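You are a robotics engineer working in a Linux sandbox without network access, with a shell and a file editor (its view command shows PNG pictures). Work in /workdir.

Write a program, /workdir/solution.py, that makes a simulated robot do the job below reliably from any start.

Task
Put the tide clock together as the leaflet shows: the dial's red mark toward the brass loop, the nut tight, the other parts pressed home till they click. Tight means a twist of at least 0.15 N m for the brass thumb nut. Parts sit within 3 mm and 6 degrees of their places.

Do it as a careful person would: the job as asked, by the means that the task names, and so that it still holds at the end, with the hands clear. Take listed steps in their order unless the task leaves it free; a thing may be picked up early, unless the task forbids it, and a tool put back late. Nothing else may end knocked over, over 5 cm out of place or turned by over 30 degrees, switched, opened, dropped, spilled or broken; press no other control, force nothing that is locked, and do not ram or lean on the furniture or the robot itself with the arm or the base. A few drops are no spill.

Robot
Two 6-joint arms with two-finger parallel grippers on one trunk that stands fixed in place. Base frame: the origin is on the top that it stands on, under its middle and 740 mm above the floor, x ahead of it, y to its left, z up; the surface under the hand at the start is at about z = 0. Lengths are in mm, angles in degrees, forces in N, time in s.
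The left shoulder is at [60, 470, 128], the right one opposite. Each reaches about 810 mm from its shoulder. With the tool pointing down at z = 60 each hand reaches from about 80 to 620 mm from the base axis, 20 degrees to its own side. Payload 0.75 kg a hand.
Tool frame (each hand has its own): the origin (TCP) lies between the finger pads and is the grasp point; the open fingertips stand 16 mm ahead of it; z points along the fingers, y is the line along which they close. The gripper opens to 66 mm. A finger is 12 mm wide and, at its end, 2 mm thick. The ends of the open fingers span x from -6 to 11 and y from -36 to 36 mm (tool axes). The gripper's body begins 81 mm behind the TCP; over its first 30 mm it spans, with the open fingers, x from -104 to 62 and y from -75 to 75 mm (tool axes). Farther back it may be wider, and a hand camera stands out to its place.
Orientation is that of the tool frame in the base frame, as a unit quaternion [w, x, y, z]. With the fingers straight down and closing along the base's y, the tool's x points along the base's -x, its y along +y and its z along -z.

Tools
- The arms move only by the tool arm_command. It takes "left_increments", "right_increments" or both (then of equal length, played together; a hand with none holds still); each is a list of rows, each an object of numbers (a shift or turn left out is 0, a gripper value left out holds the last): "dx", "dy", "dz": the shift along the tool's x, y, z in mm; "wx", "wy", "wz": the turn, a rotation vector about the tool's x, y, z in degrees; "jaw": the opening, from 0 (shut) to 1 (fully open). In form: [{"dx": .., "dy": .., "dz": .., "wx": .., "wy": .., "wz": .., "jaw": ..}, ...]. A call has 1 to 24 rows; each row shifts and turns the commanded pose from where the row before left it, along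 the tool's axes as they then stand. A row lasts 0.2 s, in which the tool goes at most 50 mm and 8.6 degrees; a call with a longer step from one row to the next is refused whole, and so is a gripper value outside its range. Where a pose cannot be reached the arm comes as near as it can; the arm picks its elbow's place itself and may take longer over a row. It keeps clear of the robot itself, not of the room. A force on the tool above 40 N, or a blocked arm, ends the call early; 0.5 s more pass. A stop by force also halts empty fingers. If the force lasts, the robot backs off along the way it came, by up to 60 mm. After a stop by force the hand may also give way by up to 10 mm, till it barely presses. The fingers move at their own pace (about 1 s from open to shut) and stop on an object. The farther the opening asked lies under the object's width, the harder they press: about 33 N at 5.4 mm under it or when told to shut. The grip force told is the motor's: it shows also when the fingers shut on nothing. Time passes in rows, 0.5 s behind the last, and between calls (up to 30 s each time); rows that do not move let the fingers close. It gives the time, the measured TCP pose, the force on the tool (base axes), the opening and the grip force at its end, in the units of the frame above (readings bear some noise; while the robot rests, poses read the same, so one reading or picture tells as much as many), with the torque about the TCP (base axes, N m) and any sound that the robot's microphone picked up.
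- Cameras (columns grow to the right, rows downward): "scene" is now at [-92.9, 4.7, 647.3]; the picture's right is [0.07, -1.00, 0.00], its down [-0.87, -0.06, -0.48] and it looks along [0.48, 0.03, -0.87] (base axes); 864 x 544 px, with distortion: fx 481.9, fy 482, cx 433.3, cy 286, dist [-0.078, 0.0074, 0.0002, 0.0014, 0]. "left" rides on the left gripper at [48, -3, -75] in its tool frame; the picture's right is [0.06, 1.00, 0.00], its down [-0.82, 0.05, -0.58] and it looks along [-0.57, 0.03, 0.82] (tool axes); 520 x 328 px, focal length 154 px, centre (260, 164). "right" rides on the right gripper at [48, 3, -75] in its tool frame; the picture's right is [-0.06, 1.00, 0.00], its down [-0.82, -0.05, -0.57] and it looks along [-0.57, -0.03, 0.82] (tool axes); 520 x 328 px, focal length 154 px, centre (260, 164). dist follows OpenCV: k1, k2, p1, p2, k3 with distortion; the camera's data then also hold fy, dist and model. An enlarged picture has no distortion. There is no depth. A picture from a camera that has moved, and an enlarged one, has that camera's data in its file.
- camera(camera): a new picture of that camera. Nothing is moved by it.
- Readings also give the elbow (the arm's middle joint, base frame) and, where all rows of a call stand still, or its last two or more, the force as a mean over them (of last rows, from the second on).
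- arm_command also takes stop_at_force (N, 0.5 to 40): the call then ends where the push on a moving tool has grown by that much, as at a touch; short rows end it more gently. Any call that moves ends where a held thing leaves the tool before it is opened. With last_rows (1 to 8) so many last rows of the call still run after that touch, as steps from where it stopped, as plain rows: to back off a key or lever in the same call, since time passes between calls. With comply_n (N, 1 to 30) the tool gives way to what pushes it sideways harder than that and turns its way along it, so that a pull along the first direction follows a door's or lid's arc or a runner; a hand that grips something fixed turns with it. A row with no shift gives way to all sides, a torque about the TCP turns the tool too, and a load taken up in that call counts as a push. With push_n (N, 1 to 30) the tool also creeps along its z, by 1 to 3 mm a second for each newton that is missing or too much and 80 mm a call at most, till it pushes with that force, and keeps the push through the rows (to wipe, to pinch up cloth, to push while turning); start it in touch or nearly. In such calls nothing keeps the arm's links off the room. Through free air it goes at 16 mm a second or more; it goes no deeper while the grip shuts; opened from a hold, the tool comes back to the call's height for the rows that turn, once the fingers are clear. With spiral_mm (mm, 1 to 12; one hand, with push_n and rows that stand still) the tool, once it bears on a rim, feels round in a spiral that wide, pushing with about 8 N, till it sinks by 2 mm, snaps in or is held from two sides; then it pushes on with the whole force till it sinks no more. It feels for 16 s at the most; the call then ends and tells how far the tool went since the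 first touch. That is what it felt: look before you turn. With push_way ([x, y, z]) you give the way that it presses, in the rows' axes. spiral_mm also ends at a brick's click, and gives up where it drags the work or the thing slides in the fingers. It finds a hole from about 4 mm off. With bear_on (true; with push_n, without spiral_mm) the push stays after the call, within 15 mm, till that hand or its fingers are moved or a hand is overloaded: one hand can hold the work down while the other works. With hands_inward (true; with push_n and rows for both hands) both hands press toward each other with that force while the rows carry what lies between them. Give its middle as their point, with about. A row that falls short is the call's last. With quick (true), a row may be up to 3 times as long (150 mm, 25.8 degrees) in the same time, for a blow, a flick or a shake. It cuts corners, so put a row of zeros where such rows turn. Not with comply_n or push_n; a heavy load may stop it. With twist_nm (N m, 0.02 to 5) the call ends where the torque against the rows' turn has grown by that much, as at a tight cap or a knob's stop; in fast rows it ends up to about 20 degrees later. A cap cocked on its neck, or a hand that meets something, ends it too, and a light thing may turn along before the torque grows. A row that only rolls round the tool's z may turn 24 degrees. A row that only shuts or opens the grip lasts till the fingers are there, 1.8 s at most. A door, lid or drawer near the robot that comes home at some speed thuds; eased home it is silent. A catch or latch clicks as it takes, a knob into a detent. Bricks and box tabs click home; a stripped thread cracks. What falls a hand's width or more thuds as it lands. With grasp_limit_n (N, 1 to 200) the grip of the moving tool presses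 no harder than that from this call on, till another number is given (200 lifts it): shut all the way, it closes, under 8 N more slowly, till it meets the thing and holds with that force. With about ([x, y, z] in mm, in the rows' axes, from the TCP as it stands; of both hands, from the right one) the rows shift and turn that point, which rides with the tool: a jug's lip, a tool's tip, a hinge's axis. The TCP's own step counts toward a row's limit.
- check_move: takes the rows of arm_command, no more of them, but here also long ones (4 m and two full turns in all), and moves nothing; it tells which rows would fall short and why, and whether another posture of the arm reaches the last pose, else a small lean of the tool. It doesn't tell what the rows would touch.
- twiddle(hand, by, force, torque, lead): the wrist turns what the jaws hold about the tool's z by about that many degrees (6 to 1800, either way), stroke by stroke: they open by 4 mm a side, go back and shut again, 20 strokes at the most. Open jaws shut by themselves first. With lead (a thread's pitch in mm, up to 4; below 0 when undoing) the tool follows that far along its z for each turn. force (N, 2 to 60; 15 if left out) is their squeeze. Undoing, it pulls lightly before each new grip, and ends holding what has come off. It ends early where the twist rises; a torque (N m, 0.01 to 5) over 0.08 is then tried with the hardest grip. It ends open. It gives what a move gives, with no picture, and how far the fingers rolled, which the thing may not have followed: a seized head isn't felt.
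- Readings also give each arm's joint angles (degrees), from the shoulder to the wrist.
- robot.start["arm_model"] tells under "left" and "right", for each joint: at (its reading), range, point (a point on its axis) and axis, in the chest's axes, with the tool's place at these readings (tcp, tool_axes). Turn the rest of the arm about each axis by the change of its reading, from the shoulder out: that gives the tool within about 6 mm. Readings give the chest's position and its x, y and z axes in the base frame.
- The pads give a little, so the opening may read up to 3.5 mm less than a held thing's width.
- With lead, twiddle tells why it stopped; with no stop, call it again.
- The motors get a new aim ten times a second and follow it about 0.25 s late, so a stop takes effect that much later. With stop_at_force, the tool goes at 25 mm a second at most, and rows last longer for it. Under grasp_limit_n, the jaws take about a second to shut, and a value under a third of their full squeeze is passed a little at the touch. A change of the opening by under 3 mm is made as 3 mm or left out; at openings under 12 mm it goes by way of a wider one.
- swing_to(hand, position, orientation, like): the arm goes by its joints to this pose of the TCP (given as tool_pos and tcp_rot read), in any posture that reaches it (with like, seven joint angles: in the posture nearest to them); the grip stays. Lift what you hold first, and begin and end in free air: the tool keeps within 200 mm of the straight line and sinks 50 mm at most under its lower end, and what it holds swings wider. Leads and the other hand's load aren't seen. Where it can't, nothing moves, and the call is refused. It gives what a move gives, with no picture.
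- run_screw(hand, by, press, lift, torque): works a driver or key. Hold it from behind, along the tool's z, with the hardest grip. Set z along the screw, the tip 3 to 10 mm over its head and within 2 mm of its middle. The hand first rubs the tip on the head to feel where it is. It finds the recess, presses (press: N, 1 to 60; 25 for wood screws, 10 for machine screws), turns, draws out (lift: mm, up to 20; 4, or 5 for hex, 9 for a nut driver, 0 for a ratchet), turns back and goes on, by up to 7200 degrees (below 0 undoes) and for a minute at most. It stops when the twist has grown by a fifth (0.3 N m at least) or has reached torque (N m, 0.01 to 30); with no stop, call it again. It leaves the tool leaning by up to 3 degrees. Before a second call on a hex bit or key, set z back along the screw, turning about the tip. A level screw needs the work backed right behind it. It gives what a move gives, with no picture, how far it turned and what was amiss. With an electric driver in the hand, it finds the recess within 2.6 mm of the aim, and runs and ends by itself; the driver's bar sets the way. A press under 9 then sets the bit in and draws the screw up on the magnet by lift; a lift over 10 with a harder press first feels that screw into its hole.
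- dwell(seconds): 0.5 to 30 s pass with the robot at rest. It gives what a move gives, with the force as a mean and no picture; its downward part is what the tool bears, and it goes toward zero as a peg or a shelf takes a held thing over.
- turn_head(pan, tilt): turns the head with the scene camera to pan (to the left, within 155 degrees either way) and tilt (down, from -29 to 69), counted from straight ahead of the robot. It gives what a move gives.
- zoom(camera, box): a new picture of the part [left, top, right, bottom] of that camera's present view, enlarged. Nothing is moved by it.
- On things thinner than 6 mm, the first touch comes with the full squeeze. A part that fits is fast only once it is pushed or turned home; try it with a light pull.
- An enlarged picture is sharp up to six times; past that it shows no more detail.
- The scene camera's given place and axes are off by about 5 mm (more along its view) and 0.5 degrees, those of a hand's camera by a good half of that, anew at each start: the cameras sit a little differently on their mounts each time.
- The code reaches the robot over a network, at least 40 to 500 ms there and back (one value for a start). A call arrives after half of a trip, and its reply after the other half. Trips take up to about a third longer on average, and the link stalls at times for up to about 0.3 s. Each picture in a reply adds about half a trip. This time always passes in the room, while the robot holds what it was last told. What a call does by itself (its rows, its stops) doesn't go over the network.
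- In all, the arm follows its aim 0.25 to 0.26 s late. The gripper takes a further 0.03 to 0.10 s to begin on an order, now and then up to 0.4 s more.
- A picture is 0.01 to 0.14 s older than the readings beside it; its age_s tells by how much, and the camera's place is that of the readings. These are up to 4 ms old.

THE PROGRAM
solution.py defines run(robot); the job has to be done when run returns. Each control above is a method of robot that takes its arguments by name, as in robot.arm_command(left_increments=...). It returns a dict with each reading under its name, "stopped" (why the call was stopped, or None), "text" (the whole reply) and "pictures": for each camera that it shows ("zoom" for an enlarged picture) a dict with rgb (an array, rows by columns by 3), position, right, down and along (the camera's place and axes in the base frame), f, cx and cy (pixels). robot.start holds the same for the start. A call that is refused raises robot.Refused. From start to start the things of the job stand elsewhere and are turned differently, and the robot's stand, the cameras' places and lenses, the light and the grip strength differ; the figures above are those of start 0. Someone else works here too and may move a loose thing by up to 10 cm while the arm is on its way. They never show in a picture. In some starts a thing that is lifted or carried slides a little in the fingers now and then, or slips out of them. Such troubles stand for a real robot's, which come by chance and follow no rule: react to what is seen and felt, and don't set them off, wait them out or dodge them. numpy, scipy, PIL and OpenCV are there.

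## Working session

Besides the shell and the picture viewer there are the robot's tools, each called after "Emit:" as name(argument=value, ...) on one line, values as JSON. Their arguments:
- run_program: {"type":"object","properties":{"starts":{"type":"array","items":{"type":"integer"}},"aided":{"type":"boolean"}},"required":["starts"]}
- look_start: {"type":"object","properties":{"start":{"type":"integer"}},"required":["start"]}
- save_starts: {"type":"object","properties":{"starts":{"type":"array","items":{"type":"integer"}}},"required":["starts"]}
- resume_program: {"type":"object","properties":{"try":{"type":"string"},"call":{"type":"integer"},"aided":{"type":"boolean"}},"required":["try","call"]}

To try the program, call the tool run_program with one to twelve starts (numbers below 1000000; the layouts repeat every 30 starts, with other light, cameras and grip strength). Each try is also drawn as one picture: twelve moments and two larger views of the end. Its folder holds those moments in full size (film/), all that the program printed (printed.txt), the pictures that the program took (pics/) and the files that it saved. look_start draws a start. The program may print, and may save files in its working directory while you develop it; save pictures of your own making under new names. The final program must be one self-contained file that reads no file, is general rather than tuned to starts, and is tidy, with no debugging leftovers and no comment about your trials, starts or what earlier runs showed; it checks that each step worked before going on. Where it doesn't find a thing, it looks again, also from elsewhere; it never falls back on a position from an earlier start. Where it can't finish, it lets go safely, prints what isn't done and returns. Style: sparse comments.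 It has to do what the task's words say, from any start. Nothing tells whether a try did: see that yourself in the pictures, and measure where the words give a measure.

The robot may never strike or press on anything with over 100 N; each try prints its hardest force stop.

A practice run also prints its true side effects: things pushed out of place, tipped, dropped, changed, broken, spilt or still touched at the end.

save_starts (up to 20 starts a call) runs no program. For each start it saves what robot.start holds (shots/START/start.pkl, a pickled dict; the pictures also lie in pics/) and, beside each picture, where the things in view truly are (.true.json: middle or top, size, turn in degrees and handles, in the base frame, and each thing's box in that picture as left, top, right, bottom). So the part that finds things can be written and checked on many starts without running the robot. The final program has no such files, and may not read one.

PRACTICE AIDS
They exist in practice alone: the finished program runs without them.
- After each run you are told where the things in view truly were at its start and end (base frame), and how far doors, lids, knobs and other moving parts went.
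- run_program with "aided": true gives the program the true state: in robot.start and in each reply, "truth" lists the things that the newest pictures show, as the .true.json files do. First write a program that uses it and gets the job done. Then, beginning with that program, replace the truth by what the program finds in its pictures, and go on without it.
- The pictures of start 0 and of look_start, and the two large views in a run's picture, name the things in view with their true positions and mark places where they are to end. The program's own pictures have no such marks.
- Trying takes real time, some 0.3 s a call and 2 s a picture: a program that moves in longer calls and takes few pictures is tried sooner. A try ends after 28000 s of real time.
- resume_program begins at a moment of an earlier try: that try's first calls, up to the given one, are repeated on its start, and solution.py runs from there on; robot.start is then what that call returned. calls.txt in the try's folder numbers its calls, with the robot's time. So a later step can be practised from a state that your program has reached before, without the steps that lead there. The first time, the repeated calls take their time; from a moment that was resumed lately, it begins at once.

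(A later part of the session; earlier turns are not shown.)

```bash
cd /workdir && cat src/h_bench.py
```

```text
# ---------------------------------------------------------------- looking

class Bench:
    """The robot and the kit, and what is known of where everything is."""
    PARK = {"left": (260, 360, 280), "right": (200, -300, 280)}
    PANS, TILT = (8, 36, -20), 62

    def __init__(self, robot):
        self.link, self.belief = Link(robot), Belief()
        self.arms = self.left, self.right = [Arm(self.link, self.belief, side) for side in ("left", "right")]
        for arm in self.arms:
            arm.eye, arm.gauged = Eye(self.link, self.belief, arm.side, arm), False
        self.scene, self.pan, self.table = Eye(self.link, self.belief, "scene"), None, None
        self.parts = [kind(self.belief) for kind in (Case, Cell, Movement, Dial, Nut, Hand, Rim)]
        self.case, self.cell, self.movement, self.dial, self.nut, self.hand, self.rim = self.parts

    def held(self, arm):
        return next((part for part in self.parts if part.parent is arm), None)

    def rise(self, arm, z=95.0):
        if arm.T[2, 3] < z - 10:
            arm.go(arm.within_reach(raised(arm.T, z - arm.T[2, 3])))

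    def fly(self, arm, goal):
        """Goes over the things on the table to goal, or as near to it as the arm reaches."""
        self.rise(arm)
        arm.go(arm.within_reach(goal))

    def park(self, *arms):
        for arm in arms:
            if not self.held(arm) and np.linalg.norm(arm.T[:3, 3] - self.PARK[arm.side]) > 40:
                self.rise(arm, 120)
                arm.go(down(self.PARK[arm.side], 0))
                if arm.opening < arm.JAW - 3:
                    arm.jaws(arm.JAW)

    def masked(self, eye, view):
        for arm in self.arms:
            if view and eye.arm in (None, arm):
                opening = self.held(arm).width if self.held(arm) else arm.opening
                for hull in [apply(arm.T, P) for P in finger_hulls(opening)] + ([] if eye.arm else arm.hulls()):
                    view.blank(hull)
        return view

    def others(self, part):
        return [(other.shape, other.T) for other in self.parts if other is not part and other.known]

    def ground(self, P, part):
        """The height of what lies under the points P, apart from part."""
        return np.max([np.zeros(len(P))] + [shape.top(apply(inv(T), P)) + T[2, 3] for shape, T in self.others(part)], axis=0)

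    def resting(self, part, xy, yaw):
        """The pose in which a part would lie at xy, on the table or on other parts."""
        T = frame((*xy, part.foot), yaw=yaw)
        P = apply(T, part.sole)
        heights = self.ground(P, part)
        if part is self.case or not heights.any():
            return T
        plane = np.c_[P[:, :2] - xy, np.ones(len(P))]
        a, b, c = linprog((0, 0, 1), -plane, -heights, bounds=[(-0.4, 0.4), (-0.4, 0.4), (None, None)]).x
        return nudged(T, np.r_[0, 0, c, np.arctan(b), -np.arctan(a), 0])

    def lay(self, part, T, xy, yaw):
        """Takes a part to lie at about T; if that is not on the table, it rides on the case."""
        yaw, part.known = yaw if part.period else 0.01, True
        if T[2, 3] < part.foot + 1.5:
            part.put(frame((*T[:2, 3], part.foot), yaw=yaw_of(T)), spread(xy, 0.15, 0.05, yaw))
        else:
            part.put(inv(self.case.T) @ T, spread(xy, 3, 5, yaw), self.case)

    def measure(self, eye, view, part):
        """Fits a part in a view, searching as widely as its pose is in doubt."""
        view.T = eye.T
        cov, others, starts = self.belief.doubt(part, eye), self.others(part), [part.T]
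        size, way = np.linalg.eigh(cov[3:, 3:])
        slide = cov[0, 0] + cov[1, 1]
        for k in (2, 1):
            sigma = np.sqrt(size[k])
            span = min(2.5 * sigma, np.pi)
            n = min(int(span * part.radius / 2.5), 70 // len(starts), 70 if sigma > 0.3 else 4)
            nudge = cov[:, 3:] @ way[:, k] / size[k]
            starts = [nudged(T, i * nudge * span / (n + 0.5)) for T in starts for i in range(-n, n + 1)]
            slide -= (n > 0) * size[k] * nudge[:2] @ nudge[:2]
        reach = max(3 * np.sqrt(max(slide, 0)), 2.5)
        tries = search(view, part.shape, [part.T], reach, others)[:1] if reach > 2.5 else [part.T]
        if len(starts) > 1:
            tries += search(view, part.shape, starts, reach, others)[:3]
        fits = [fit(view, part.shape, T, part.T, cov, others) for T in tries]
        return max(fits, key=lambda found: found.merit - 0.3 * self.belief.surprise(part, eye, found))

    def match(self, eye, view, part):
        """Learns a part's pose from a view; gives the fit, or None if the part isn't there."""
        found = self.measure(eye, view, part)
        turned = self.belief.doubt(part, eye)[5, 5] > 0.3 and part.period
        if (found.support < 0.5 or len(found.met) < 20 or found.share(part.mark, unseen=not turned) < 0.25
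                or self.belief.surprise(part, eye, found) > 40):
            return None
        self.belief.learn(part, eye, found)
        return found

    def look(self, eye, part, *also):
        """Looks at a part, and at others in the same picture."""
        margin = 6 + 2 * np.sqrt(np.trace(self.belief.doubt(part, eye)[:3, :3]))
        view = self.masked(eye, eye.zoom(part.hull(), margin))
        found = view and self.match(eye, view, part)
        for other in also if found else ():
            self.match(eye, view, other)
        return found

    def find(self, eye, part, *also):
        """Like look, but allows that the part has been pushed a little, or that the case has turned."""
        before, body = self.belief.P.copy(), self.case if part.fast else part
        shakes = [np.zeros(6), spread(5, 3, 4, 6) if body.parent else spread(6, 0, 0, 6)]
        for sigma in shakes + [spread(0, 0, 0, 100)] * (body is self.case):
            body.shake(sigma)
            found = self.look(eye, part, *also)
            if found:
                return found
        self.belief.P = before
        return None

    def turn_head(self, pan):
        if pan != self.pan:
            self.link("turn_head", pan=pan, tilt=self.TILT)
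            self.pan = pan
        self.table = Map(self.masked(self.scene, self.scene.picture()))

    def places(self, table, part):
        """Where the colours of a view suggest a part."""
        taken = [other.points() for other in self.parts if other.known and not other.parent]
        for xy in table.candidates(part.rings, taken):
            ray = ((z, table.point(xy, part.level + z)[:2]) for z in range(40, -1, -4))
            yield next(at for z, at in ray if self.resting(part, at, 0)[2, 3] > z + part.foot - 2)

    def inspect(self, eye, part, xy):
        """Searches round xy for a part; gives how well it matches, and its pose."""
        step = 150 / part.radius
        self.lay(part, self.resting(part, xy, 0), 10, 1)
        reach = 12 + np.sqrt(np.trace(self.belief.doubt(part, eye)[:2, :2]))
        view = self.masked(eye, eye.zoom(part.hull(), reach))
        if not view:
            return 0.0, None
        starts = [self.resting(part, xy, yaw) for yaw in np.arange(0, part.period or 1, step)]
        T = search(view, part.shape, starts, reach, self.others(part))[0]
        self.lay(part, T, 3, step)
        found = self.measure(eye, view, part)
        return min(found.support, 0.25 + found.share(part.mark), len(found.met) / 40), found.T

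    def survey(self, eye, table, part):
        """Looks for a part all over the table, and for a small one also in the case."""
        part.known, best = False, (0.6, None)
        grid = [self.case.T[:2, 3] + xy for xy in product(range(-60, 61, 30), repeat=2) if np.hypot(*xy) < 70]
        for places in (list(self.places(table, part)), grid * (part.radius < 60 and part.handled)):
            for xy in places if best[1] is None else ():
                best = max(best, self.inspect(eye, part, xy), key=lambda match: match[0])
                if best[0] > 0.8:
                    break
        if best[1] is not None:
            flat = self.resting(part, best[1][:2, 3], yaw_of(best[1]))
            self.lay(part, flat if flat[2, 3] < part.foot + 1.5 else best[1], 10, 2)
        part.known = best[1] is not None and bool(self.look(eye, part))
        return part.known

    def viewpoints(self):
        """One view of the table after another, first from the head and then from the hands."""
        for pan in self.PANS:
            self.turn_head(pan)
            yield self.scene, self.table
        self.turn_head(self.PANS[0])
        for arm, places in zip(self.arms, ([(170, 130), (310, 230), (330, 430)], [(170, -130), (300, -130)])):
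            for xy in places if not any(map(self.held, self.arms)) else ():
                self.fly(arm, arm.hover((*xy, 170)))
                yield arm.eye, Map(self.masked(arm.eye, arm.eye.picture()))
            self.park(arm)

    def locate(self, part):
        if part.known and self.find(self.scene, part):
            return
        if not any(self.survey(eye, table, part) for eye, table in self.viewpoints()):
            raise Trouble(f"the {part.name} can't be found")
        self.park(*self.arms)

    def gauge(self, arm):
        """Learns an arm's errors by looking at one thing in several postures."""
        part = self.rim if arm is self.right and self.rim.known and not self.rim.parent else self.case
        centre = part.T[:3, 3] * (1, 1, 0)
        way = (arm.shoulder[:3, 3] - centre) * (1, 1, 0)
        near = max(np.linalg.norm(way) - 520, 0)
        for twist, back, z in ((-30, 35, 130), (70, 30, 110), (-130, 15, 105)):
            self.fly(arm, arm.hover(centre + unit(way) * max(back, near) + Z * z, twist))
            if not self.find(arm.eye, part):
                part.known = False
                raise Trouble(f"the {part.name} isn't where it was")
        arm.gauged = True
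```

```bash
cd /workdir && cat src/i_job.py
```

```text
# ---------------------------------------------------------------- planning

Miss = namedtuple("Miss", "aside height tilt yaw")
Plan = namedtuple("Plan", "cost arm grip target")


class Planner(Bench):
    """Chooses arms, grips and places to put things down."""
    BODY = [(x, y, -81) for x in (-104, -21, 62) for y in (-75, 0, 75)]
    MAST = (-20, 0)

    def seat(self, part):
        T = self.case.T @ frame(part.seat)
        if part in (self.dial, self.nut, self.hand):
            T[:2, 3] = self.movement.T[:2, 3]
        return T

    def miss(self, part):
        T = inv(self.seat(part)) @ part.T
        tilt = np.degrees(np.arcsin(abs(T[2, 0]))) if part is self.cell else tilt_of(T)
        yaw = wrap(np.degrees(np.arctan2(T[1, 0], T[0, 0])), part.period) if part.period else 0.0
        return Miss(np.hypot(*T[:2, 3]), T[2, 3], tilt, yaw)

    def placed(self, part):
        """Whether a part lies on its seat, or is ready to be made fast there."""
        miss = self.miss(part)
        return part.known and miss.aside < 2.5 and abs(miss.height) < part.rest + 2 and miss.tilt < 5 and abs(miss.yaw) < 3.5

    def effort(self, arm, T, twist=0.0):
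        """How awkward a pose is: twisted, stretched, or close to the robot's own parts."""
        q = arm.joints(T)
        if q is None:
            return np.inf
        roll, body = arm.sense * np.degrees(q[5]), apply(T, self.BODY)[:, :2]
        crowd = [max(room - np.linalg.norm(body - xy, axis=1).min(), 0) / 10
                 for xy, room in ((arm.shoulder[:2, 3], 90), (self.MAST, 60))]
        return ((roll - twist) / 120) ** 2 + (roll / 160) ** 8 + (max(arm.span(T) - 560, 0) / 20) ** 2 + np.square(crowd).sum()

    def plan(self, part, start, targets, clear):
        """The best way to take a part from start to one of the targets, coming in at the height clear over it."""
        room, best = self.table.room(part.points()), Plan(np.inf, None, None, None)
        for arm in self.arms:
            known = {}
            for cost, G in part.grips():
                T = start @ G
                tips = apply(T, [(0, side * (part.width / 2 + 14), 10) for side in SIDES])
                cost += self.effort(arm, raised(T, 25)) + (np.maximum(16 - room[tuple(self.table.cells(tips).T)], 0) ** 2).sum() / 16
                if cost > best.cost or arm.joints(T) is None:
                    continue
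                for target in targets:
                    goal = raised(target, clear) @ G
                    key = tuple(np.round(goal, 2).flat)
                    if key not in known:
                        known[key] = self.effort(arm, goal, part.twist)
                    swing = np.hypot(*G[:2, 3]) * wrap(yaw_of(target) - yaw_of(start)) / 4000
                    best = min(best, Plan(cost + known[key] + swing ** 2, arm, G, target), key=lambda plan: plan.cost)
        return best

    def plan_to_seat(self, part, start):
        return self.plan(part, start, [self.seat(part) @ turn for turn in part.turns()], part.gates[0] + 6)

    def spots(self, part):
        """Free places on the table, those that suit both arms first, each with the part's possible poses."""
        xy, spots = self.table.xy, []
        far = np.max([np.linalg.norm(xy - arm.shoulder[:2, 3], axis=-1) for arm in self.arms], axis=0)
        far[(self.table.room(part.points()) < part.radius + 18) | (np.abs(xy[..., 0] - 250) > 110)] = np.inf
        while len(spots) < 6 and np.isfinite(far.min()):
            at = xy[np.unravel_index(np.argmin(far), far.shape)]
            spots.append([frame((*at, part.foot), yaw=yaw_of(part.T) + yaw) for yaw in range(0, 360, 20)])
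            far[np.linalg.norm(xy - at, axis=-1) < 50] = np.inf
        return spots

    def plan_relay(self, part, limit):
        """A first leg after which the part gets to its seat at a cost under limit, or None."""
        best = None
        for targets in self.spots(part):
            first = self.plan(part, part.T, targets, 20)
            if first.cost < limit:
                total = first.cost + self.plan_to_seat(part, first.target).cost
                if total < limit:
                    best, limit = first, total
            if limit < 5:
                break
        return best


# ---------------------------------------------------------------- the job

class Job(Planner):
    WAIT = {"left": (230, 400, 115), "right": (200, -280, 115)}
    WOUND = 160.0
    TIGHT = 0.24

    def grasp(self, arm, part, T):
        """Shuts the fingers on a part at the tool pose T."""
        if not arm.settle(T, within=0.6) and np.linalg.norm(offset(T, arm.T)[:3]) > 2.5:
            raise Trouble(f"the fingers don't get round the {part.name}")
        arm.jaws(0)
        if abs(arm.opening - part.width + 1) > 3.5:
            arm.jaws(part.width + part.gap)
            raise Trouble(f"the fingers missed the {part.name}")
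        local = inv(arm.T) @ part.T
        if part is not self.rim:
            local[1, 3] = 0
        part.put(local, spread(0.6, 0.6, 1, 1 if part.period else 0.01), arm)

    def regard(self, arm, part):
        """Finds how a held part lies in the fingers now."""
        if arm.opening < part.width - 6:
            raise Trouble(f"the {part.name} has slipped out")
        droop = 3.5 if part is self.rim else 0.5
        for shift, turn in ((0.4, 1.0), (3.0, 8.0)):
            part.shake(np.r_[shift, 0.15, shift, np.radians([droop, turn, turn / 3])], (0, 0, 10))
            if self.look(arm.eye, part):
                return
        raise Trouble(f"the {part.name} can't be made out in the fingers")

    def pick(self, arm, part, G):
        self.park(*[other for other in self.arms if other is not arm])
        if not arm.gauged:
            self.gauge(arm, self.case if arm is self.left else self.rim)
        self.fly(arm, part.aloft(part.T) @ G)
        for height, pace in ((22, 25), (5, 10)):
            if not self.find(arm.eye, part):
                raise Trouble(f"the {part.name} isn't where it was")
            if height > 5:
                arm.jaws(part.width + (part.gap if part.parent else 16))
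            arm.go(raised(part.T @ G, height), pace)
        arm.step(raised(part.T @ G, 2))
        lift = part.gates[0] + 4 if part.parent else 25
        self.grasp(arm, part, part.T @ G)
        arm.go(raised(arm.T, lift), 10)
        self.regard(arm, part)

    def carry(self, arm, part, target):
        """Takes a held part to a height over target, keeping away from what stands behind the case."""
        self.fly(arm, part.aloft(part.T) @ inv(part.local))
        beyond = part.T[0, 3] - self.case.T[0, 3]
        if beyond > 20:
            self.fly(arm, frame(-X * beyond) @ arm.T)
        self.fly(arm, part.aloft(target) @ inv(part.local))

    def lower(self, arm, goal, tip=np.eye(4), floor=-2.0):
        """Steps tip down over goal until it meets something or is at floor; gives its height."""
        stuck, clicks, height = 0, self.link.clicks, offset(arm.T @ tip, goal)[2]
        for _ in range(40):
            if stuck == 2 or height < floor + 0.8 or self.link.clicks > clicks:
                break
            arm.step(raised(goal, max(height - 2.5, floor)), tip)
            before, height = height, offset(arm.T @ tip, goal)[2]
            stuck = stuck + 1 if arm.force[2] > 3.5 and before - height < 0.5 else 0
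        return height

    def set_down(self, arm, part, target):
        self.carry(arm, part, target)
        self.regard(arm, part)
        arm.go(raised(target, 7) @ inv(part.local), 15)
        self.lower(arm, target, part.local, -1.0)
        T = part.T
        arm.jaws(part.width + part.gap)
        part.lay(T, 1.5, 2)
        arm.go(raised(arm.T, 20), 8)

    def sight(self, arm):
        """Finds the case from over it."""
        part = self.held(arm)
        self.case.shake(spread(0.3, 0, 0, 0.3))
        inside = [other for other in (self.movement, self.dial) if other.parent is self.case]
        if part is not self.dial and self.find(arm.eye, self.case, *inside[-1:]):
            return True
        return self.find(self.scene, self.case, *[part] if part is self.dial else [])

    def approach(self, arm, part):
        """Brings a held part over the case, wherever that is by now; gives the turn in which it will go on."""
        for _ in range(3):
            costs = [self.effort(arm, raised(self.seat(part) @ turn, part.gates[0] + 2) @ inv(part.local), part.twist)
                     + (np.hypot(*part.local[:2, 3]) * wrap(yaw_of(self.seat(part) @ turn) - yaw_of(part.T)) / 4000) ** 2
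                     for turn in part.turns()]
            if not np.isfinite(min(costs)):
                break
            turn = part.turns()[np.argmin(costs)]
            self.carry(arm, part, self.seat(part) @ turn)
            if self.sight(arm):
                return turn
            self.fly(arm, arm.hover(self.WAIT[arm.side], arm.twist))
            self.locate(self.case)
        raise Trouble(f"the {part.name} can't be brought over the case as it is held")

    def insert(self, arm, part):
        """Sets a held part on its seat, feeling round a little if it catches."""
        turn = self.approach(arm, part)
        self.regard(arm, part)
        arm.go(arm.within_reach(raised(self.seat(part) @ turn, part.gates[0] + 5) @ inv(part.local)), 20)
        gates = part.gates
        for k in range(8):
            if not self.sight(arm):
                raise Trouble("the case isn't where it was")
            self.regard(arm, part)
            aside = 0.45 * k ** 0.5 * (k > 1) * np.array([np.cos(2.4 * k), np.sin(2.4 * k), 0])
            goal = frame(aside) @ self.seat(part) @ turn
            for gate, floor in zip(gates, gates[1:] + (-2,)):
                arm.settle(raised(goal, gate), part.local)
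                height = self.lower(arm, goal, part.local, floor)
                if height > max(floor, part.rest) + 1.4:
                    break
            else:
                return
            gates = (height + 2.5,) + tuple(gate for gate in part.gates if gate < height - 2)
            arm.glide(np.zeros(6))
            arm.step(raised(part.T, 2.5), part.local)
        raise Trouble(f"the {part.name} doesn't go onto its seat")

    def push(self, arms, loads, depth):
        """Bears down harder and harder until something clicks or the hands have sunk by depth."""
        clicks, starts = self.link.clicks, [arm.T for arm in arms]
        for load, (arm, start) in product(loads, zip(arms, starts)):
            sunk = start[2, 3] - arm.T[2, 3]
            if self.link.clicks > clicks or sunk > depth:
                break
            arm.step(raised(start, -sunk - 0.7), load=load)
        for arm in arms:
            arm.glide(np.zeros(6))

    def release(self, arm, part):
        """Lets go of a part on the case."""
        local = inv(self.case.T) @ part.T
        arm.jaws(part.width + part.gap)
        self.case.shake(spread(1.2, 0, 0, 1))
        part.put(local, spread(1, 1, 1.5, 1.5 if part.period else 0.01), self.case)

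    def withdraw(self, arm, part):
        """Lifts the empty hand off the case and looks at the part that it has left there."""
        arm.go(arm.within_reach(raised(arm.T, 15)), 5)
        self.rise(arm, 100)
        arm.jaws(arm.JAW)
        if self.find(arm.eye, self.case):
            part.known = bool(self.find(arm.eye, part))

    def press(self, part):
        """Presses a placed part home with the fingertips; the rim needs a hand on either side."""
        top = part.T[:3, 3] + Z * part.top
        if part is self.rim:
            ways = [unit((arm.shoulder[:3, 3] - top) * (1, 1, 0)) for arm in self.arms]
            way = unit(ways[0] - ways[1])
            hands = [(arm, pointing(top + 75 * out, np.degrees(np.arctan2(-out[1], -out[0])), 28))
                     for arm, out in ((self.right, -way), (self.left, way))]
        else:
            hands = [min(((arm, pointing(top, yaw_of(self.case.T) + yaw, lean)) for arm in self.arms
                          for yaw in range(0, 360, 90) for lean in part.leans),
                         key=lambda hand: self.effort(hand[0], raised(hand[1], 30)) + (180 - tilt_of(hand[1])) / 10)]
        for arm, T in hands:
            if not arm.gauged:
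                self.gauge(arm, self.case)
                self.park(arm)
        for arm, T in hands:
            before = part.T
            self.fly(arm, raised(T, 45))
            if not self.find(arm.eye, self.case, part):
                raise Trouble("the case isn't where it was")
            T[:3, 3] += (part.T - before)[:3, 3]
            arm.jaws(26 if part is self.movement else 0)
            arm.go(raised(T, 9), 10)
            arm.settle(raised(T, 3.5), within=0.7)
        for height, (arm, T) in product((1.5, 0, -1), hands):
            arm.step(raised(T, height))
        arms = [arm for arm, _ in hands]
        self.push(arms, np.arange(5, 22, 3) if part is self.rim else np.arange(6, 31, 4), part.rest + 3)
        part.shake(spread(0.3, part.rest, 1, 0.5))
        for arm in arms:
            arm.go(arm.within_reach(raised(arm.T, 20)), 8)
        self.park(*arms[:-1])
        self.withdraw(arms[-1], part)

    def take_nut(self, arm):
        """Winds the open hand back and grips the nut on the spindle; gives the torque of the bare wrist."""
        arm.roll(-self.WOUND - 10 - arm.twist)
        idle = []
        for _ in range(3 if self.miss(self.nut).height < 1.3 else 1):
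            arm.roll(4)
            idle.append(arm.roll_torque)
        if not (self.sight(arm) and self.find(arm.eye, self.nut)):
            raise Trouble("the nut isn't where it was")
        self.grasp(arm, self.nut, arm.hover(self.nut.T[:3, 3] + Z * (TIP[2] - 4), arm.twist) @ frame(-0.7 * X))
        return np.mean(idle)

    def leave_nut(self, arm, height, doubt):
        arm.glide(np.zeros(6))
        self.release(arm, self.nut)
        self.nut.put(inv(self.case.T) @ raised(self.seat(self.nut), height), spread(0.3, doubt, 0.2, 0.01), self.case)
        self.dial.shake(spread(0.1, 0, 0, 1))

    def screw(self, arm):
        """Runs the held nut down, stroke by stroke, until it is just short of the dial."""
        nut = self.nut
        for _ in range(14):
            height = self.miss(nut).height
            angle = np.clip((height - 0.45) / nut.pitch * 360, 0, self.WOUND - arm.twist)
            if np.hypot(*nut.local[:2, 3]) > 2.2 or tilt_of(arm.T) < 176:
                angle = 0
            elif height > nut.rest - 0.8:
                arm.step(frame(self.seat(nut)[:3, 3] + Z * (height - 0.5), yaw=yaw_of(nut.T)), nut.local, 4)
            arm.roll(angle)
            height -= angle / 360 * nut.pitch
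            self.leave_nut(arm, height, 0.6)
            if height < 0.8:
                return
            self.take_nut(arm)
        raise Trouble("the nut doesn't go down")

    def tighten(self, arm, idle):
        """Turns the held nut in small steps, bearing on it so that the case stands still."""
        arm.glide(np.zeros(6), load=8)
        peak, rising, top = 0.0, 0.0, arm.T[2, 3]
        while arm.twist < self.WOUND and peak < self.TIGHT and rising < 40 and top - arm.T[2, 3] < 2.2:
            step = 4 if peak > 0.09 else 10
            arm.roll(step)
            peak, rising = max(peak, arm.roll_torque - idle), rising + step * (peak > 0.12)
            self.nut.fast = peak > self.TIGHT - 0.03
        self.leave_nut(arm, 0.0, 0.6)

    def fasten_nut(self):
        over = self.nut.T[:3, 3] + Z * 45
        arm = min(self.arms, key=lambda arm: self.effort(arm, arm.hover(over)))
        if not arm.gauged:
            self.gauge(arm, self.case)
        self.fly(arm, arm.hover(over + Z * 8, -self.WOUND))
        if not (self.sight(arm) and self.find(arm.eye, self.nut)):
            raise Trouble("the nut isn't where it was")
        arm.jaws(self.nut.width + self.nut.gap)
        arm.go(arm.hover(self.nut.T[:3, 3] + Z * (TIP[2] + 2), -self.WOUND), 10)
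        idle = self.take_nut(arm)
        if self.miss(self.nut).height > 1.0:
            self.screw(arm)
        else:
            self.tighten(arm, idle)
        self.withdraw(arm, self.nut)

    def bring(self, part):
        """Takes a part to its seat, or to where the other arm can take it there."""
        plan = self.plan_to_seat(part, part.T)
        relay = self.plan_relay(part, plan.cost - 6) if plan.cost > 9 else None
        if not (relay or plan.arm):
            raise Trouble(f"the {part.name} is out of reach")
        _, arm, G, target = relay or plan
        self.pick(arm, part, G)
        if relay:
            return self.set_down(arm, part, target)
        clicks = self.link.clicks
        self.insert(arm, part)
        if part is self.nut:
            self.screw(arm)
        else:
            if part.clicks and part is not self.rim and self.link.clicks == clicks:
                self.push([arm], (5, 10, 14, 18, 21), self.miss(part).height + 1.5)
            else:
                arm.glide(np.zeros(6))
            self.release(arm, part)
        self.withdraw(arm, part)

    def recover(self):
        """Frees the hands after a step that went wrong."""
        for arm in self.arms:
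            part = self.held(arm)
            if part and arm.opening < part.width - 6:
                part.put(part.T, spread(1, 1, 1, 1))
                part.known = False
            elif part and self.placed(part):
                self.release(arm, part)
            elif part:
                self.rise(arm, 110)
                self.turn_head(self.pan)
                targets = [target for spot in self.spots(part) for target in spot]
                self.set_down(arm, part, min(targets, key=lambda T: self.effort(arm, raised(T, 20) @ inv(part.local))))

    def install(self, part):
        """Looks at how things stand and does the next thing, until the part is fast in its place."""
        clicks = self.link.clicks
        for _ in range(10):
            try:
                self.recover()
                self.park(*self.arms)
                self.turn_head(self.pan)
                self.locate(self.case)
                if not (self.placed(part) and part.parent is self.case):
                    self.locate(part)
                    clicks = self.link.clicks
                    self.bring(part)
                elif part.fast or part is self.dial or part.clicks and self.link.clicks > clicks:
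                    part.fast = True
                    return
                elif part is self.nut:
                    self.fasten_nut()
                else:
                    self.press(part)
            except Trouble as trouble:
                print(f"{part.name}: {trouble}")
        raise Trouble(f"the {part.name} could not be fitted")

    def prepare(self):
        self.park(*self.arms)
        for arm in self.arms:
            arm.eye.find_fingers()
        self.turn_head(self.PANS[0])
        for part in (self.case, self.dial, self.rim, self.movement, self.cell, self.hand, self.nut):
            self.survey(self.scene, self.table, part)

    def assemble(self):
        for part in self.parts[1:]:
            if not part.fast:
                self.install(part)
            if part is self.dial:
                self.case.shape = case_shape(bare=False)


def run(robot):
    job = Job(robot)
    try:
        job.prepare()
        job.assemble()
    except Trouble as trouble:
        print("Not done:", trouble)
```

```bash
cd /workdir && cat dbg.py s.sh off.py
```

```text
import pickle,time
np.set_printoptions(precision=2,suppress=True,linewidth=200)
NAMES=dict(case='tide clock case',dial='tide dial',cell='clock cell',movement='clock movement',nut='brass thumb nut',hand='red clock hand',rim='blue clock rim')
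def true_pose(things,name):
    t=[t for t in things or [] if t['name']==NAMES[name]]
    if not t: return None
    t=t[0]; T=frame((t['centre'][0],t['centre'][1],t['foot_top_z'][0]),yaw=t['yaw'])
    return T@frame((0,{'case':-15,'hand':-19}.get(name,0),0))
def six(d): return '[%s | %s]'%(' '.join('%.1f'%v for v in d[:3]),' '.join('%.1f'%v for v in np.degrees(d[3:])))
class D: count=0; n=0; truth=None; t=0; job=None; draw=True
def _measure(self,eye,view,part,_m=Bench.measure):
    found=_m(self,eye,view,part); D.count+=1
    chi=self.belief.surprise(part,eye,found) if len(found.met) else 0
    good=found.support>=.5 and chi<=40 and len(found.met)>=20
    tr=[t for t in D.truth or [] if t['name']==NAMES[part.name]]
    print('    look',D.count,eye.name,part.name,'sup %.2f mark %.2f n %d chi %.0f'%(found.support,found.share(part.mark),len(found.met),chi),six(offset(found.T,part.T)),'at',np.round(found.T[:3,3],1),'%.1f'%yaw_of(found.T),'' if good else 'BAD',
          *(['TRUE',np.round(true_pose(tr,part.name)[:3,3]),tr[0]['yaw'],tr[0]['tilt']] if tr else []))
    if D.draw:
        im=view.rgb.astype(np.uint8).copy(); im[view.mask>0]=im[view.mask>0]*.8+[0,40,40]
        P,uv,n,k=view.outline(part.shape,found.T,self.others(part))
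        if len(P):
            d,w=view.edges(uv,n,k,max(2,0.6*view.scale(found.T[:3,3])))
            for p,dd,ww in zip(uv,d,w): cv2.circle(im,(int(round(p[0]*16)),int(round(p[1]*16))),18,(0,255,0) if ww>.15 and abs(dd)<1.5 else (255,0,255),-1,cv2.LINE_AA,4)
        cv2.putText(im,'%d %s %.2f'%(D.count,part.name,found.support),(4,16),0,.55,(255,255,0) if good else (255,0,0),2)
        cv2.imwrite('L%03d.jpg'%D.count,im[...,::-1],[cv2.IMWRITE_JPEG_QUALITY,80])
    return found
Bench.measure=_measure
KNOWN=('stops so far','time_s','left_','right_','chest','head pan','left joints','right joints')
def extra(r): return ' / '.join(l for l in r['text'].split('\n') if l and not l.startswith(KNOWN))
def _call(self,control,_c=Link.__call__,**kw):
    o=_c(self,control,**kw); D.n+=1; D.t=o.get('time_s',D.t)
    if control in('zoom','camera'): D.truth=o.get('truth')
    elif extra(o): print('    >>',D.n,control,extra(o)[:300])
    return o
Link.__call__=_call
def trace(cls,*names):
    for name in names:
        def f(self,*a,_f=getattr(cls,name),_n=name,**k):
            print('  ##',_n,*[getattr(x,'name',getattr(x,'side','')) for x in a],'call',D.n,'t %.0f'%D.t)
            return _f(self,*a,**k)
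        setattr(cls,name,f)
trace(Bench,'survey','gauge','locate')
SKIP=('link','belief','chain','whole','shape')
def save(J,tag):
    objs=J.belief.members+[J.scene.parent]; nm={id(m):i for i,m in enumerate(objs)}
    st=[{k:(('ref',nm[id(v)]) if id(v) in nm else v) for k,v in m.__dict__.items() if k not in SKIP} for m in objs]
    pickle.dump((J.link.start,J.belief.P,st,D.n,J.pan,J.link.clicks),open('ck_%s.pkl'%tag,'wb')); print('CHECKPOINT',tag,'call',D.n)
def restore(robot,path,cls):
    start,P,st,D.n,pan,clicks=pickle.load(open(path,'rb'))
    class R:
        Refused=robot.Refused
        def __getattr__(s,k): return getattr(robot,k)
    r=R(); r.start=start; J=cls(r); J.belief.P=P; J.pan=pan; J.link.clicks=clicks; objs=J.belief.members+[J.scene.parent]
    for m,d in zip(objs,st):
        for k,v in d.items(): setattr(m,k,objs[v[1]] if isinstance(v,tuple) and v[:1]==('ref',) else v)
    return J
trace(Job,'pick','set_down','insert','press','release','withdraw','screw','tighten','take_nut','fasten_nut','bring','approach')
def _install(self,part,_f=Job.install):
    D.job=self; print('=====',part.name); save(self,part.name); _f(self,part); print('  DONE',part.name,'miss',np.array(self.miss(part)),'call',D.n,'t %.0f'%D.t,'real %.0f'%(time.time()-T0))
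Job.install=_install; T0=time.time()
def _plan(self,part,start,targets,clear,_f=Planner.plan):
    p=_f(self,part,start,targets,clear)
    print('    plan',part.name,np.round(start[:2,3]),'->',np.round(targets[0][:2,3]),'cost %.1f'%p.cost,*([p.arm.side,'lean %.0f'%(180-tilt_of(p.grip)),'twists',[round(p.arm.sense*np.degrees(p.arm.joints(T@p.grip)[5])) for T in (start,raised(p.target,clear))],'span %.0f'%p.arm.span(raised(p.target,clear)@p.grip)] if p.arm else []))
    return p
Planner.plan=_plan
def _step(self,goal,tip=np.eye(4),load=0.0,_f=Arm.step):
    _f(self,goal,tip,load); print('      step',D.n,self.side[0],six(offset(self.T@tip,goal)),'z %.1f'%(self.T@tip)[2,3],'F',self.force,*(['load',load] if load else []))
Arm.step=_step
def _roll(self,a,_f=Arm.roll):
    _f(self,a); print('      roll',D.n,'%.0f twist %.0f tq %.3f'%(a,self.twist,self.roll_torque),'F',self.force,'z %.1f w %.1f'%(self.T[2,3],self.opening))
Arm.roll=_roll
def _grasp(self,arm,part,T,_f=Job.grasp):
    try: _f(self,arm,part,T)
    finally: print('    grasp',part.name,arm.opening,six(offset(arm.T,T)))
Job.grasp=_grasp
def _regard(self,arm,part,_f=Job.regard):
    b=part.local; _f(self,arm,part); print('    held',six(offset(part.local,b)),'w',arm.opening)
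Job.regard=_regard
#!/bin/bash
# summary of a run: s.sh folder
grep -v -E "^      (step|roll)|^    look .* (scene|left|right) .*TRUE" $1/printed.txt | grep -v -E "^    look|locate|CHECKPOINT|## (withdraw|release|approach|survey)|^    held" | cut -c1-${2:-150}
import glob,json,pickle
from dv import sheet
for f in sorted(glob.glob('/workdir/src/*.py')): exec(open(f).read())
exec(open('/workdir/dbg.py').read())
def shot(s):
    st=pickle.load(open(f'/workdir/shots/{s}/start.pkl','rb')); t=json.load(open(f'/workdir/shots/{s}/pics/000_scene.true.json'))
    return st,(t if isinstance(t,list) else t['things'])
```

```bash
cd /workdir && ls runs | tail -8; ls runs/028_start3 | grep -v '^L' ; ./s.sh runs/028_start3 170 | head -150
```

```text
024_start0
025_start0
026_start10
026_start15
027_start10
027_start3
028_start10
028_start3
calls.txt
ck_cell.pkl
ck_dial.pkl
ck_hand.pkl
ck_movement.pkl
ck_nut.pkl
ck_rim.pkl
film
film.png
pics
printed.txt
solution.py
===== cell
  ## bring cell call 27 t 8
    plan cell [122. 185.] -> [386.  89.] cost 0.4 left lean 0 twists [71, 16] span 486
  ## pick left cell  call 27 t 8
  ## gauge left case call 27 t 8
cell: the case isn't where it was
  ## bring cell call 41 t 35
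    plan cell [120. 185.] -> [330.  74.] cost 0.3 left lean 0 twists [69, 5] span 473
  ## pick left cell  call 41 t 35
  ## gauge left case call 41 t 35
    grasp cell 12.7 [0.2 -0.7 0.1 | 0.4 -0.2 -0.1]
  ## insert left cell call 63 t 78
    >> 80 arm_command heard: snap
  DONE cell miss [ 0.37  1.11  1.96 -0.76] call 91 t 113 real 112
===== movement
  ## bring movement call 94 t 113
    plan movement [286. 238.] -> [280.  65.] cost 0.0 left lean 0 twists [3, 17] span 479
  ## pick left movement  call 94 t 113
    grasp movement 52.8 [-0.0 0.1 0.2 | 0.4 0.5 0.0]
  ## insert left movement call 106 t 130
    >> 126 arm_command heard: snap
  DONE movement miss [ 0.43 -0.66  2.28 -0.09] call 137 t 167 real 155
===== dial
  ## bring dial call 140 t 167
    plan dial [380. 387.] -> [280.  66.] cost 1.0 left lean 0 twists [52, 106] span 487
  ## pick left dial  call 140 t 167
    grasp dial 23.1 [-0.0 -0.0 -0.5 | -0.1 0.6 -0.0]
  ## insert left dial call 151 t 183
  DONE dial miss [0.49 1.34 2.41 0.  ] call 194 t 240 real 223
===== nut
  ## bring nut call 197 t 240
    plan nut [99. -7.] -> [281.  66.] cost 0.5 left lean 0 twists [-66, -123] span 486
  ## pick left nut  call 197 t 240
    grasp nut 26.8 [0.6 -0.8 -0.7 | 0.1 0.1 -0.1]
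  ## insert left nut call 209 t 258
  ## screw left call 227 t 281
  ## take_nut left call 230 t 284
    grasp nut 26.1 [0.4 -0.8 -0.7 | 0.2 -0.2 -0.2]
  ## take_nut left call 242 t 299
    grasp nut 26.1 [0.3 -0.3 -0.6 | -0.2 0.5 0.2]
  ## take_nut left call 252 t 314
    grasp nut 26.4 [-0.1 0.1 -0.7 | 0.3 1.0 -0.6]
  ## take_nut left call 260 t 326
    grasp nut 26.5 [-0.0 -0.0 0.1 | 0.2 1.0 -0.4]
  ## take_nut left call 268 t 339
    grasp nut 26.6 [-0.0 0.6 0.4 | 0.6 1.0 -1.0]
  ## take_nut left call 276 t 351
    grasp nut 26.7 [0.2 -0.4 -0.4 | 0.1 0.8 -0.0]
  ## take_nut left call 290 t 370
    grasp nut 26.6 [0.2 -0.4 0.5 | 0.6 0.8 -1.1]
  ## fasten_nut call 310 t 394
  ## take_nut left call 315 t 404
    grasp nut 26.4 [-0.3 0.2 0.2 | 0.4 0.7 -0.0]
  ## tighten left  call 330 t 420
  DONE nut miss [ 0.72 -2.22  0.03  0.  ] call 353 t 444 real 424
===== hand
  ## bring hand call 356 t 444
    plan hand [ 167. -194.] -> [273.  74.] cost 4.1 right lean 10 twists [42, -117] span 585
  ## pick right hand  call 356 t 444
  ## gauge right rim call 356 t 444
    grasp hand 13.6 [0.6 -0.5 0.6 | -0.4 -0.4 -0.2]
  ## insert right hand call 376 t 481
    >> 415 arm_command heard: snap
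  DONE hand miss [ 1.   -2.3   0.75 -0.45] call 427 t 549 real 513
===== rim
  ## bring rim call 430 t 549
    plan rim [ 340. -166.] -> [271.  74.] cost 0.2 right lean 0 twists [22, 49] span 547
  ## pick right rim  call 430 t 549
    grasp rim 9.9 [-0.7 -0.5 0.1 | -0.2 0.2 0.3]
rim: the rim can't be made out in the fingers
  ## set_down right rim  call 446 t 571
rim: the rim can't be made out in the fingers
  ## set_down right rim  call 452 t 578
rim: the rim can't be found
rim: the rim can't be found
rim: the rim can't be found
rim: the rim can't be found
rim: the rim can't be found
rim: the rim can't be found
rim: the rim can't be found
rim: the rim can't be found
Not done: the rim could not be fitted
```

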